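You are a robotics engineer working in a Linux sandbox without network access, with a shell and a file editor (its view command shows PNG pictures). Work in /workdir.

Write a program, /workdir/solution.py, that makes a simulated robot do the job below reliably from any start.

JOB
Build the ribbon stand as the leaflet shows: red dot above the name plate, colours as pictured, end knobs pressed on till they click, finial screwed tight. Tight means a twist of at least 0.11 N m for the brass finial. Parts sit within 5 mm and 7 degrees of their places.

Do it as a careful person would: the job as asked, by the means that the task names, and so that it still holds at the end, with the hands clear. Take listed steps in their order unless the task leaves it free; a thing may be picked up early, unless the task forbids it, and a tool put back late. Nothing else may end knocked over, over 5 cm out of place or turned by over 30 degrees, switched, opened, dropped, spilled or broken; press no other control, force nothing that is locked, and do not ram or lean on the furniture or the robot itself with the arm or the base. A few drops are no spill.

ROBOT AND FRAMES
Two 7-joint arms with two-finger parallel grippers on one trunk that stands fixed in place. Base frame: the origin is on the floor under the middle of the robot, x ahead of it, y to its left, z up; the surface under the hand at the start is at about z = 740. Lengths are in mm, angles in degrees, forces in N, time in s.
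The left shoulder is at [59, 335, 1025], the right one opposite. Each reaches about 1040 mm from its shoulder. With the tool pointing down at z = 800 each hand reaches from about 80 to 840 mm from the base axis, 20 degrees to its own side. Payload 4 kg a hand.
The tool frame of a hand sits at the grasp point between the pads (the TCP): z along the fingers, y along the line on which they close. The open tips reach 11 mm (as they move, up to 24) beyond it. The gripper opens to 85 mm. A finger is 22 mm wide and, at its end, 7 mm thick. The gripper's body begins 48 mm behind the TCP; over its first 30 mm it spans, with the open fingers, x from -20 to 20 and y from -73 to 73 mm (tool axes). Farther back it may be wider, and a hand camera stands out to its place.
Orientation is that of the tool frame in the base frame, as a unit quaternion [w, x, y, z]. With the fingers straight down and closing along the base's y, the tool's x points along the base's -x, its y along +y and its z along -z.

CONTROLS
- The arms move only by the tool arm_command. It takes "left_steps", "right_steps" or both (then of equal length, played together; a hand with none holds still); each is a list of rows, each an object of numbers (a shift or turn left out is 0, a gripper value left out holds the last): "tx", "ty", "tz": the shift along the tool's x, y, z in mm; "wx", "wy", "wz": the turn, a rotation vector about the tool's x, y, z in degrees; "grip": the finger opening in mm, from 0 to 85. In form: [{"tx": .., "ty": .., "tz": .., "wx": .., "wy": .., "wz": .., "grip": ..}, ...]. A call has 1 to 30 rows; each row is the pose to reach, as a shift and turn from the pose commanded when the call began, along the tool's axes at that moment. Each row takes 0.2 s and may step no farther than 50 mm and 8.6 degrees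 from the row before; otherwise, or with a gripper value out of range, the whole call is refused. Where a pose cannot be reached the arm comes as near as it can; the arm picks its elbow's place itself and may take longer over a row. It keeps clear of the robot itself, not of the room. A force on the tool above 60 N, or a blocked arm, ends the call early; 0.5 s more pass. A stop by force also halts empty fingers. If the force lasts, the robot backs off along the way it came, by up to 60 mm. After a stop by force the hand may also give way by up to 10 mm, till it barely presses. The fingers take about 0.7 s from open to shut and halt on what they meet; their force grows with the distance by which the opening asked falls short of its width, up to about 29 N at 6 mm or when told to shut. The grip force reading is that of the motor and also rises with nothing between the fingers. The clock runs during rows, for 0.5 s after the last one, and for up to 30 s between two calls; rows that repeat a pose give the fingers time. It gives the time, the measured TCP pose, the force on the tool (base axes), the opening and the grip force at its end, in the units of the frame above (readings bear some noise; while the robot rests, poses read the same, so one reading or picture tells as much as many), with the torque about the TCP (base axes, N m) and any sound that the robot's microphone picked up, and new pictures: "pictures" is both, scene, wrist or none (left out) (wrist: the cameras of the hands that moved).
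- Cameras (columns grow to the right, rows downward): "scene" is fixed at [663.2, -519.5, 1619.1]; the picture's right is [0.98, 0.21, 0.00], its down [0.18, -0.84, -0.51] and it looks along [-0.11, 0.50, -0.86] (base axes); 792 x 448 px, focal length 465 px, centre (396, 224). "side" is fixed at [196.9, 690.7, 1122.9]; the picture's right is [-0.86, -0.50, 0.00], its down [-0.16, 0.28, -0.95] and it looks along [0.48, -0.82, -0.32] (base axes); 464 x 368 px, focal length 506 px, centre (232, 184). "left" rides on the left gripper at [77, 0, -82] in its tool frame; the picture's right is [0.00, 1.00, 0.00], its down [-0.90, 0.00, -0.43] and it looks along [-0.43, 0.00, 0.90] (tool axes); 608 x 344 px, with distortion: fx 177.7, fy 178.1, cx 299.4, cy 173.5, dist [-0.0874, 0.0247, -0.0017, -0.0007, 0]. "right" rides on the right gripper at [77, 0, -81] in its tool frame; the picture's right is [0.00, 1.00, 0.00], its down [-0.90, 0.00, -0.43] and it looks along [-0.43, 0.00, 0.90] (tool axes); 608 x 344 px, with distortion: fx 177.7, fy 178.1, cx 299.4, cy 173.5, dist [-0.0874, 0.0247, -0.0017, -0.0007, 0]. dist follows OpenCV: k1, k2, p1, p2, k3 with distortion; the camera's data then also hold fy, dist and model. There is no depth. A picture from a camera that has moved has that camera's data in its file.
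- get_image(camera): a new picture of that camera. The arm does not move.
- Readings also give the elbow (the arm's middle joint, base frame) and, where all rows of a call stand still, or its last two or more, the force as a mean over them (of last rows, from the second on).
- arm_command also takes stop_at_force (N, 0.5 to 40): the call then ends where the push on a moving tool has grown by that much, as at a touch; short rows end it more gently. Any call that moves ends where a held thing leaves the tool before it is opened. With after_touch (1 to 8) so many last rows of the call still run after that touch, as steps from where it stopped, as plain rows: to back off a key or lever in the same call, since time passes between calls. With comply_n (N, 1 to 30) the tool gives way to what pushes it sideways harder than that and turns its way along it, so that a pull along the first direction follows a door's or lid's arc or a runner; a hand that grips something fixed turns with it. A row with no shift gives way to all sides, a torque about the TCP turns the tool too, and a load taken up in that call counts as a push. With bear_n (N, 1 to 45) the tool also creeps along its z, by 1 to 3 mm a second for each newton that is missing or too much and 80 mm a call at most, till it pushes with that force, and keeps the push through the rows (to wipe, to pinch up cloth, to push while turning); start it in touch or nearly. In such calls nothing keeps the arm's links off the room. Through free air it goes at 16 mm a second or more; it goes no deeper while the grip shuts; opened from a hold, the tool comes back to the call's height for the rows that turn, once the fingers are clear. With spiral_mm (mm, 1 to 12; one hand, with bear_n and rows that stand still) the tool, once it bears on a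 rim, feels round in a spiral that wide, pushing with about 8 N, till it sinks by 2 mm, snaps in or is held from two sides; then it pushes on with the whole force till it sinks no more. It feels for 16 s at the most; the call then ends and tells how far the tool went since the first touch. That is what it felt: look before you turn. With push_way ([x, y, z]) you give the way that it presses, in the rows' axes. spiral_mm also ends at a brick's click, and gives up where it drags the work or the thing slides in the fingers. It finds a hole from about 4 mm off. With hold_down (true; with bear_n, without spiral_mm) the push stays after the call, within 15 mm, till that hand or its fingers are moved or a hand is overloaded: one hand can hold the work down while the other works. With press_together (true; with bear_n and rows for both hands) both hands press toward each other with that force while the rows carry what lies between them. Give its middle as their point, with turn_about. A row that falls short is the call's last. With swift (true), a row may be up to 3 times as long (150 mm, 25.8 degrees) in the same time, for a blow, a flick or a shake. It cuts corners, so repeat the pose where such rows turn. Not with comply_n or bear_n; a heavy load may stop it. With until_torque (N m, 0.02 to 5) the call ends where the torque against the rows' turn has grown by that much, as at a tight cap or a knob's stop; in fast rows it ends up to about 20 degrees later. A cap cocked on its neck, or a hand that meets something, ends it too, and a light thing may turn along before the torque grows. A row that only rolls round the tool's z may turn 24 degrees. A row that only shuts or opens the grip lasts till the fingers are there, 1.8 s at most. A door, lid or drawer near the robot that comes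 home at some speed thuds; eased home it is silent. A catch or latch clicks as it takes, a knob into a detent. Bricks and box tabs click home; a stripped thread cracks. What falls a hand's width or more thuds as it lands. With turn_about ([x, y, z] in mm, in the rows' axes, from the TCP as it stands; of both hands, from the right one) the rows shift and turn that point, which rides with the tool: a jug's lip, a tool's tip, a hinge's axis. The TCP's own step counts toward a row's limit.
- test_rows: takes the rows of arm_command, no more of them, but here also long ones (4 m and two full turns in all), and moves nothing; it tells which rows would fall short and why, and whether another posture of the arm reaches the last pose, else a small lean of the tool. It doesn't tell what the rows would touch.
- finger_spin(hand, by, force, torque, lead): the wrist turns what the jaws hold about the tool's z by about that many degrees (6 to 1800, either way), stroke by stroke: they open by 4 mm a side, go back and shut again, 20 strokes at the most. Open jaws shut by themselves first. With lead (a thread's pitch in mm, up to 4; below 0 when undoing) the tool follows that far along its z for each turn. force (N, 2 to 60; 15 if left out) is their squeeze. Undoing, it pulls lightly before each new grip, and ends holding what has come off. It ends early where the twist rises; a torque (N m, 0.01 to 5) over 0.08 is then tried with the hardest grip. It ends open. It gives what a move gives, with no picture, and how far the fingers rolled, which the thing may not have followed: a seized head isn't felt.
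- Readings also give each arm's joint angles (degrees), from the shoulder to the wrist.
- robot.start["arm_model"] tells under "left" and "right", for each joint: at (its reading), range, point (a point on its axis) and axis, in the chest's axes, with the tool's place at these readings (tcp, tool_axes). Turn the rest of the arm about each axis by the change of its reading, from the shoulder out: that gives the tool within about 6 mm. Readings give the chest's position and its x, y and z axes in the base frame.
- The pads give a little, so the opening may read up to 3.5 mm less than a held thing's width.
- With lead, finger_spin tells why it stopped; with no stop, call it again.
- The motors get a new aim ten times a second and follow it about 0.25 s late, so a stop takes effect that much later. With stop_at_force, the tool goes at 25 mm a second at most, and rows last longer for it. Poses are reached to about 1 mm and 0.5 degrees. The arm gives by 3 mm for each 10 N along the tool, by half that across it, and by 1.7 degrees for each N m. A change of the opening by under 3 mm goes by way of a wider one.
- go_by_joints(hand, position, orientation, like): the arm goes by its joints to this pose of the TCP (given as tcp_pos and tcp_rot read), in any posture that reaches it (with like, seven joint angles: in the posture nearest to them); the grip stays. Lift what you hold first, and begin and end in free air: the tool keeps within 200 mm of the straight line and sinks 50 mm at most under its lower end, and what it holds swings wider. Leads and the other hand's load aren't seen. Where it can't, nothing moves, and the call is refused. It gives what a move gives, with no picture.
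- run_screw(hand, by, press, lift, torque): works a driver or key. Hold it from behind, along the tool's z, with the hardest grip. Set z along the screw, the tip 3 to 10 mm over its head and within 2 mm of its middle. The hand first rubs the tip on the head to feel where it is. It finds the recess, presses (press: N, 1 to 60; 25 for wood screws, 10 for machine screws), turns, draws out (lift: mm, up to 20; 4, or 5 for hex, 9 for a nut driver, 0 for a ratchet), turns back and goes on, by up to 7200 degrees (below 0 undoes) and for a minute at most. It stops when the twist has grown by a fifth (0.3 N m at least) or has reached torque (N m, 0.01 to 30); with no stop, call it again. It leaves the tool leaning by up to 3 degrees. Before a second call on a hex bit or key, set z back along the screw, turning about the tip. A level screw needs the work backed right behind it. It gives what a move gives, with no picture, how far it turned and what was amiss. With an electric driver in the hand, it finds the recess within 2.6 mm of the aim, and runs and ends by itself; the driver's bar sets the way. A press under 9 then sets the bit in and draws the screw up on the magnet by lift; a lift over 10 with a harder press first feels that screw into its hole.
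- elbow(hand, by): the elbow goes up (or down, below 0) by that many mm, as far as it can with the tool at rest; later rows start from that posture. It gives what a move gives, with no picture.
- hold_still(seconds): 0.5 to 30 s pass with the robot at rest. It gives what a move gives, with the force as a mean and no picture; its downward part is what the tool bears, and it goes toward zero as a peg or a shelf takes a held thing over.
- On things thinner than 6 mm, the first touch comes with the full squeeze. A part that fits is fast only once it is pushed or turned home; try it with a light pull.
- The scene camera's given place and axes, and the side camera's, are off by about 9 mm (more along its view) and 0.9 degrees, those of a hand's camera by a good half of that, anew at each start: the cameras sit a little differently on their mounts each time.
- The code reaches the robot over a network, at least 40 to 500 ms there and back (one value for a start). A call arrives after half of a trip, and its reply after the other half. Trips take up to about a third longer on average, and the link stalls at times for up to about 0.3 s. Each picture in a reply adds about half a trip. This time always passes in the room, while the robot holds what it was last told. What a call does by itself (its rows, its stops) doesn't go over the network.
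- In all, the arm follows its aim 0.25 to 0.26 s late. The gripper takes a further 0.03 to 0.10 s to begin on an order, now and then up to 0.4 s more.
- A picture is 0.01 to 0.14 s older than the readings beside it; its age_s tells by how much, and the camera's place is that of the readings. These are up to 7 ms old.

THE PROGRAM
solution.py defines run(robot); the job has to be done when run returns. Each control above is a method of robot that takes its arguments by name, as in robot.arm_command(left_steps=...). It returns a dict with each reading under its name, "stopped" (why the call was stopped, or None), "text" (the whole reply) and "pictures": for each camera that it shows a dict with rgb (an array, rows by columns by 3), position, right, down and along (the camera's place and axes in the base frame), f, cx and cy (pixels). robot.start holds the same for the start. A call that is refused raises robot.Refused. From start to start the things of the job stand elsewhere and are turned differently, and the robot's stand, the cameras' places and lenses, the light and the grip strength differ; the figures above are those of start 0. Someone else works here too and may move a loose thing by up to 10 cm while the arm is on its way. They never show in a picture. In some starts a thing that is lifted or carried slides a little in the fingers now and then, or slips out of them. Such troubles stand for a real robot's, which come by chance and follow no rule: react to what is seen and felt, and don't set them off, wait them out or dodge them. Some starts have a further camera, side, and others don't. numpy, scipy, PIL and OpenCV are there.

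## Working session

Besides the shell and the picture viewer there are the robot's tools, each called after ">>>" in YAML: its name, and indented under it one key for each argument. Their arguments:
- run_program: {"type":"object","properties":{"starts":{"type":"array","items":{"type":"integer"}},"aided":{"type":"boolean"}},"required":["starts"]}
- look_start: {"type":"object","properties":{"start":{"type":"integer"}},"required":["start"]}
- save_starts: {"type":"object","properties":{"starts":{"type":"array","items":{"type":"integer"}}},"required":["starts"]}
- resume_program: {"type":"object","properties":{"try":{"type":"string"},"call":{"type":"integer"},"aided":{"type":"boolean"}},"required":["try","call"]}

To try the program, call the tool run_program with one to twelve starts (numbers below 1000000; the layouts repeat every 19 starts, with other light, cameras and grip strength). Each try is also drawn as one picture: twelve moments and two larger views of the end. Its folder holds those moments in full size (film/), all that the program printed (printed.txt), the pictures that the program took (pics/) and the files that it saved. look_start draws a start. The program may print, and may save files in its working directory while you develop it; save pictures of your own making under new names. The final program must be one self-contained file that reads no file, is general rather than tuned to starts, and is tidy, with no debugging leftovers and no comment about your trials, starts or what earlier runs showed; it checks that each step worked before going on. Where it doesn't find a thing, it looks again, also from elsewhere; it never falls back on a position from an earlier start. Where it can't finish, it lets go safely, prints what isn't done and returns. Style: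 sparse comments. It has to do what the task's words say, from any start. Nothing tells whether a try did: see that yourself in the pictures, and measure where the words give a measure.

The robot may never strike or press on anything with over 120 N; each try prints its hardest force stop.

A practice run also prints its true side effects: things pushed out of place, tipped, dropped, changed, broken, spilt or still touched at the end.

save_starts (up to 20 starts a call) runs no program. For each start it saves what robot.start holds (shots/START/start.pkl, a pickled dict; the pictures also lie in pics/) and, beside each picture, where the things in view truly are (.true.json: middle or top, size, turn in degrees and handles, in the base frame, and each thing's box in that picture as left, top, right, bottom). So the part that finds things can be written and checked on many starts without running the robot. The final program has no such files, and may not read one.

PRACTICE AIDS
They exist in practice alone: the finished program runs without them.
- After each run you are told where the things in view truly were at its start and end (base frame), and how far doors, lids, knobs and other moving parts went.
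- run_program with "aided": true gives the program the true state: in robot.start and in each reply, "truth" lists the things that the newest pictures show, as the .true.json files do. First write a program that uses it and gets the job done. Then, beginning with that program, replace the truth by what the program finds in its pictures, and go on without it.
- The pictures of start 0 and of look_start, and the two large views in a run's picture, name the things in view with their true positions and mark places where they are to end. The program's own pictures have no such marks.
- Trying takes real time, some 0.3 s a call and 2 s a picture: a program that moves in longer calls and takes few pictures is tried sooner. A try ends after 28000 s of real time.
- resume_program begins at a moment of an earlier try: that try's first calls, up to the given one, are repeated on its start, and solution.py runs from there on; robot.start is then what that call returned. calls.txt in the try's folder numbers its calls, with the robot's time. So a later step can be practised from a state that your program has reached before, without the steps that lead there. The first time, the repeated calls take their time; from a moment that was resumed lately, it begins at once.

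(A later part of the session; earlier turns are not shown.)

View /workdir/runs/033_start205/film.png

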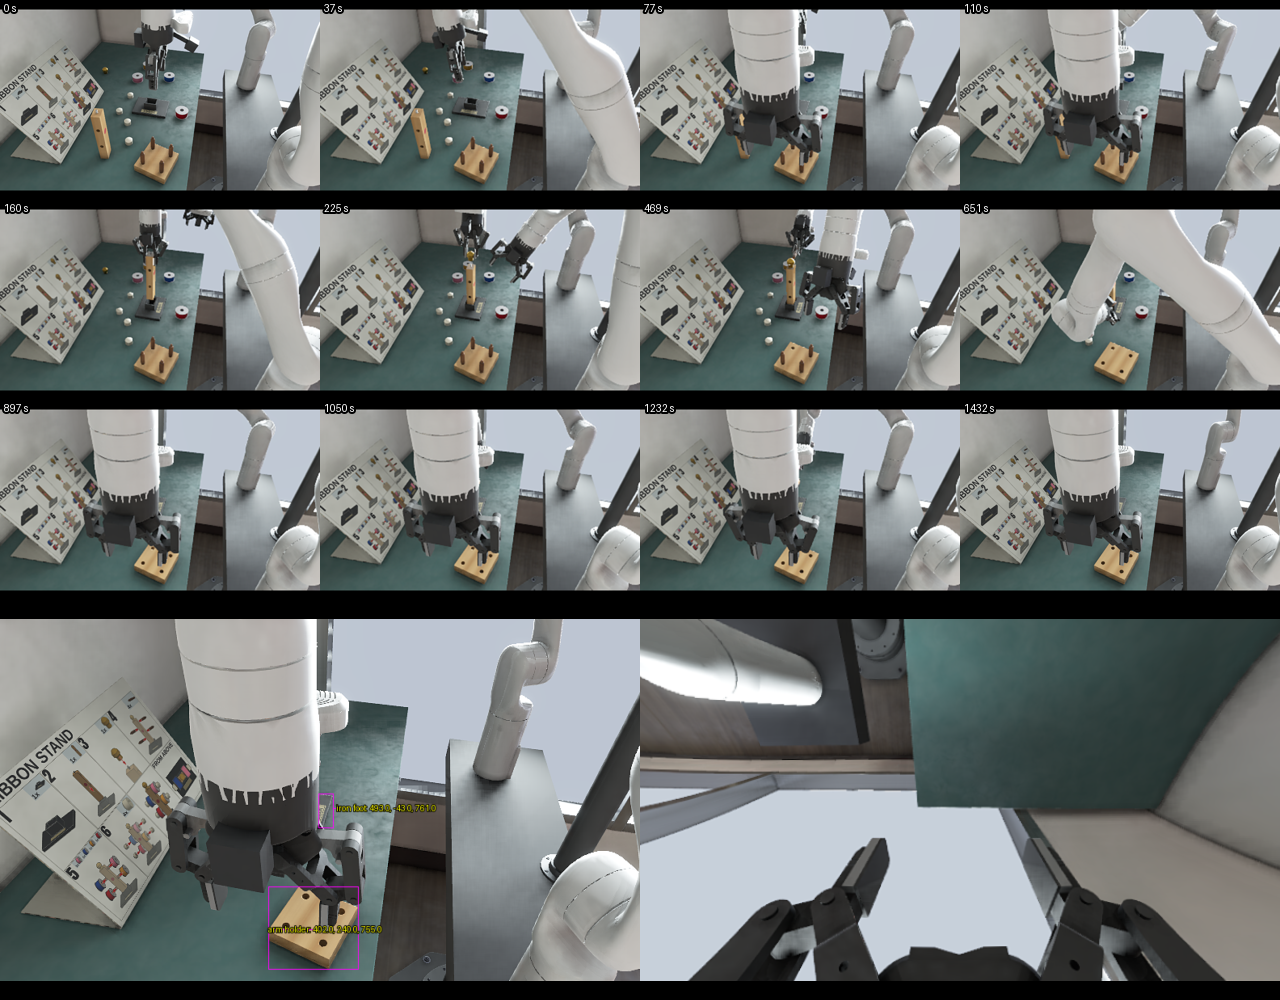

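```bash
cd /workdir && python3 - <<'E'
import cv2,glob,numpy as np
ims=[]
for d in sorted(glob.glob('runs/033_*')):
    f=sorted(glob.glob(d+'/pics/*.png'),key=lambda f:int(f.split('/')[-1].split('_')[0]))[-1]
    ims.append(cv2.putText(cv2.imread(f)[::-1,::-1].copy(),d[-3:],(5,24),0,0.8,(0,0,255),2))
cv2.imwrite('m.png',np.vstack([np.hstack(ims[i:i+3]) for i in range(0,12,3)]))
E
```

```text
(no output)
```

View /workdir/m.png

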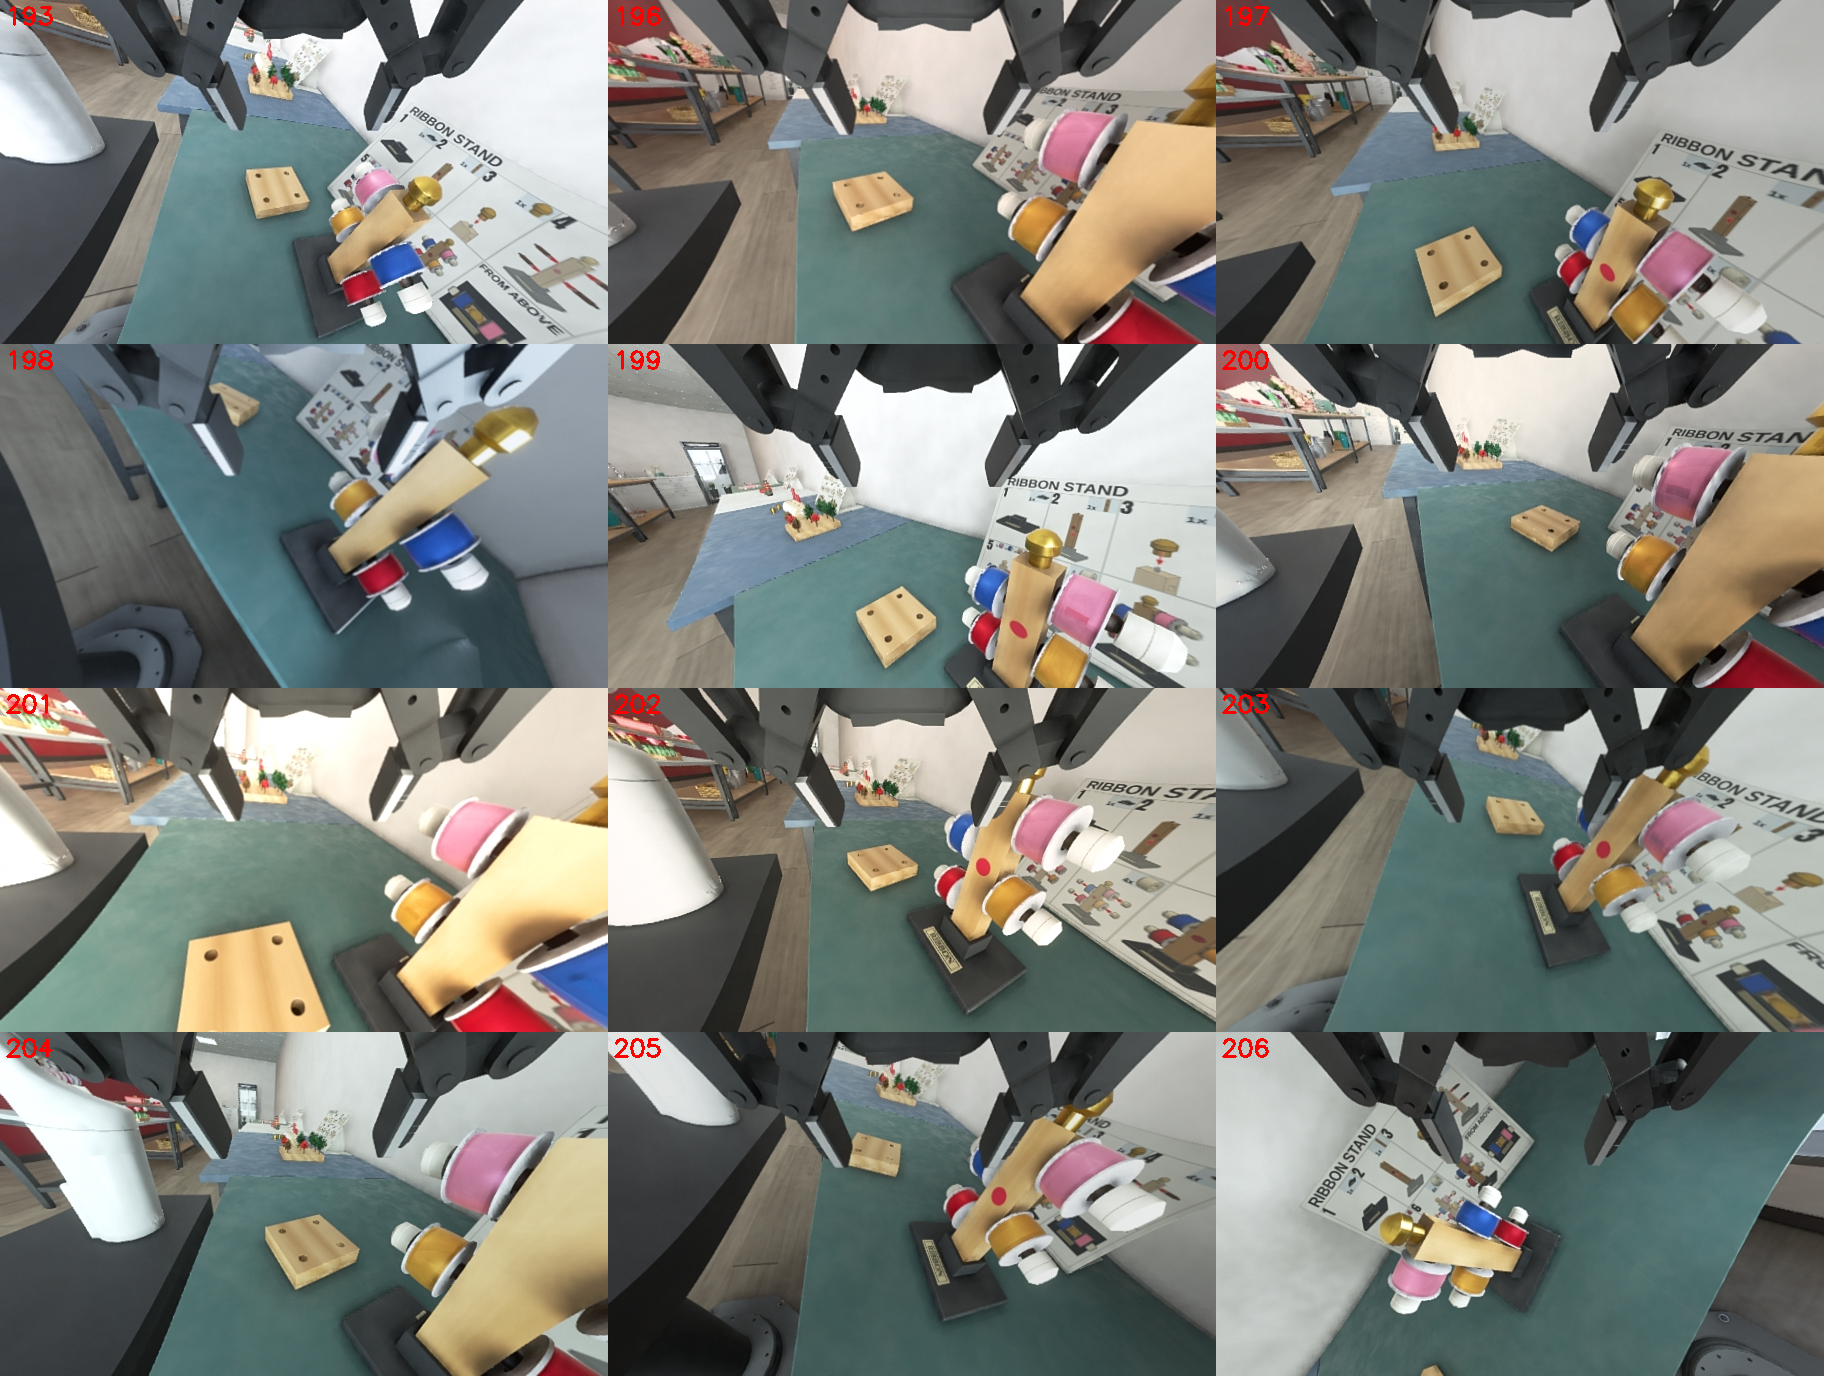

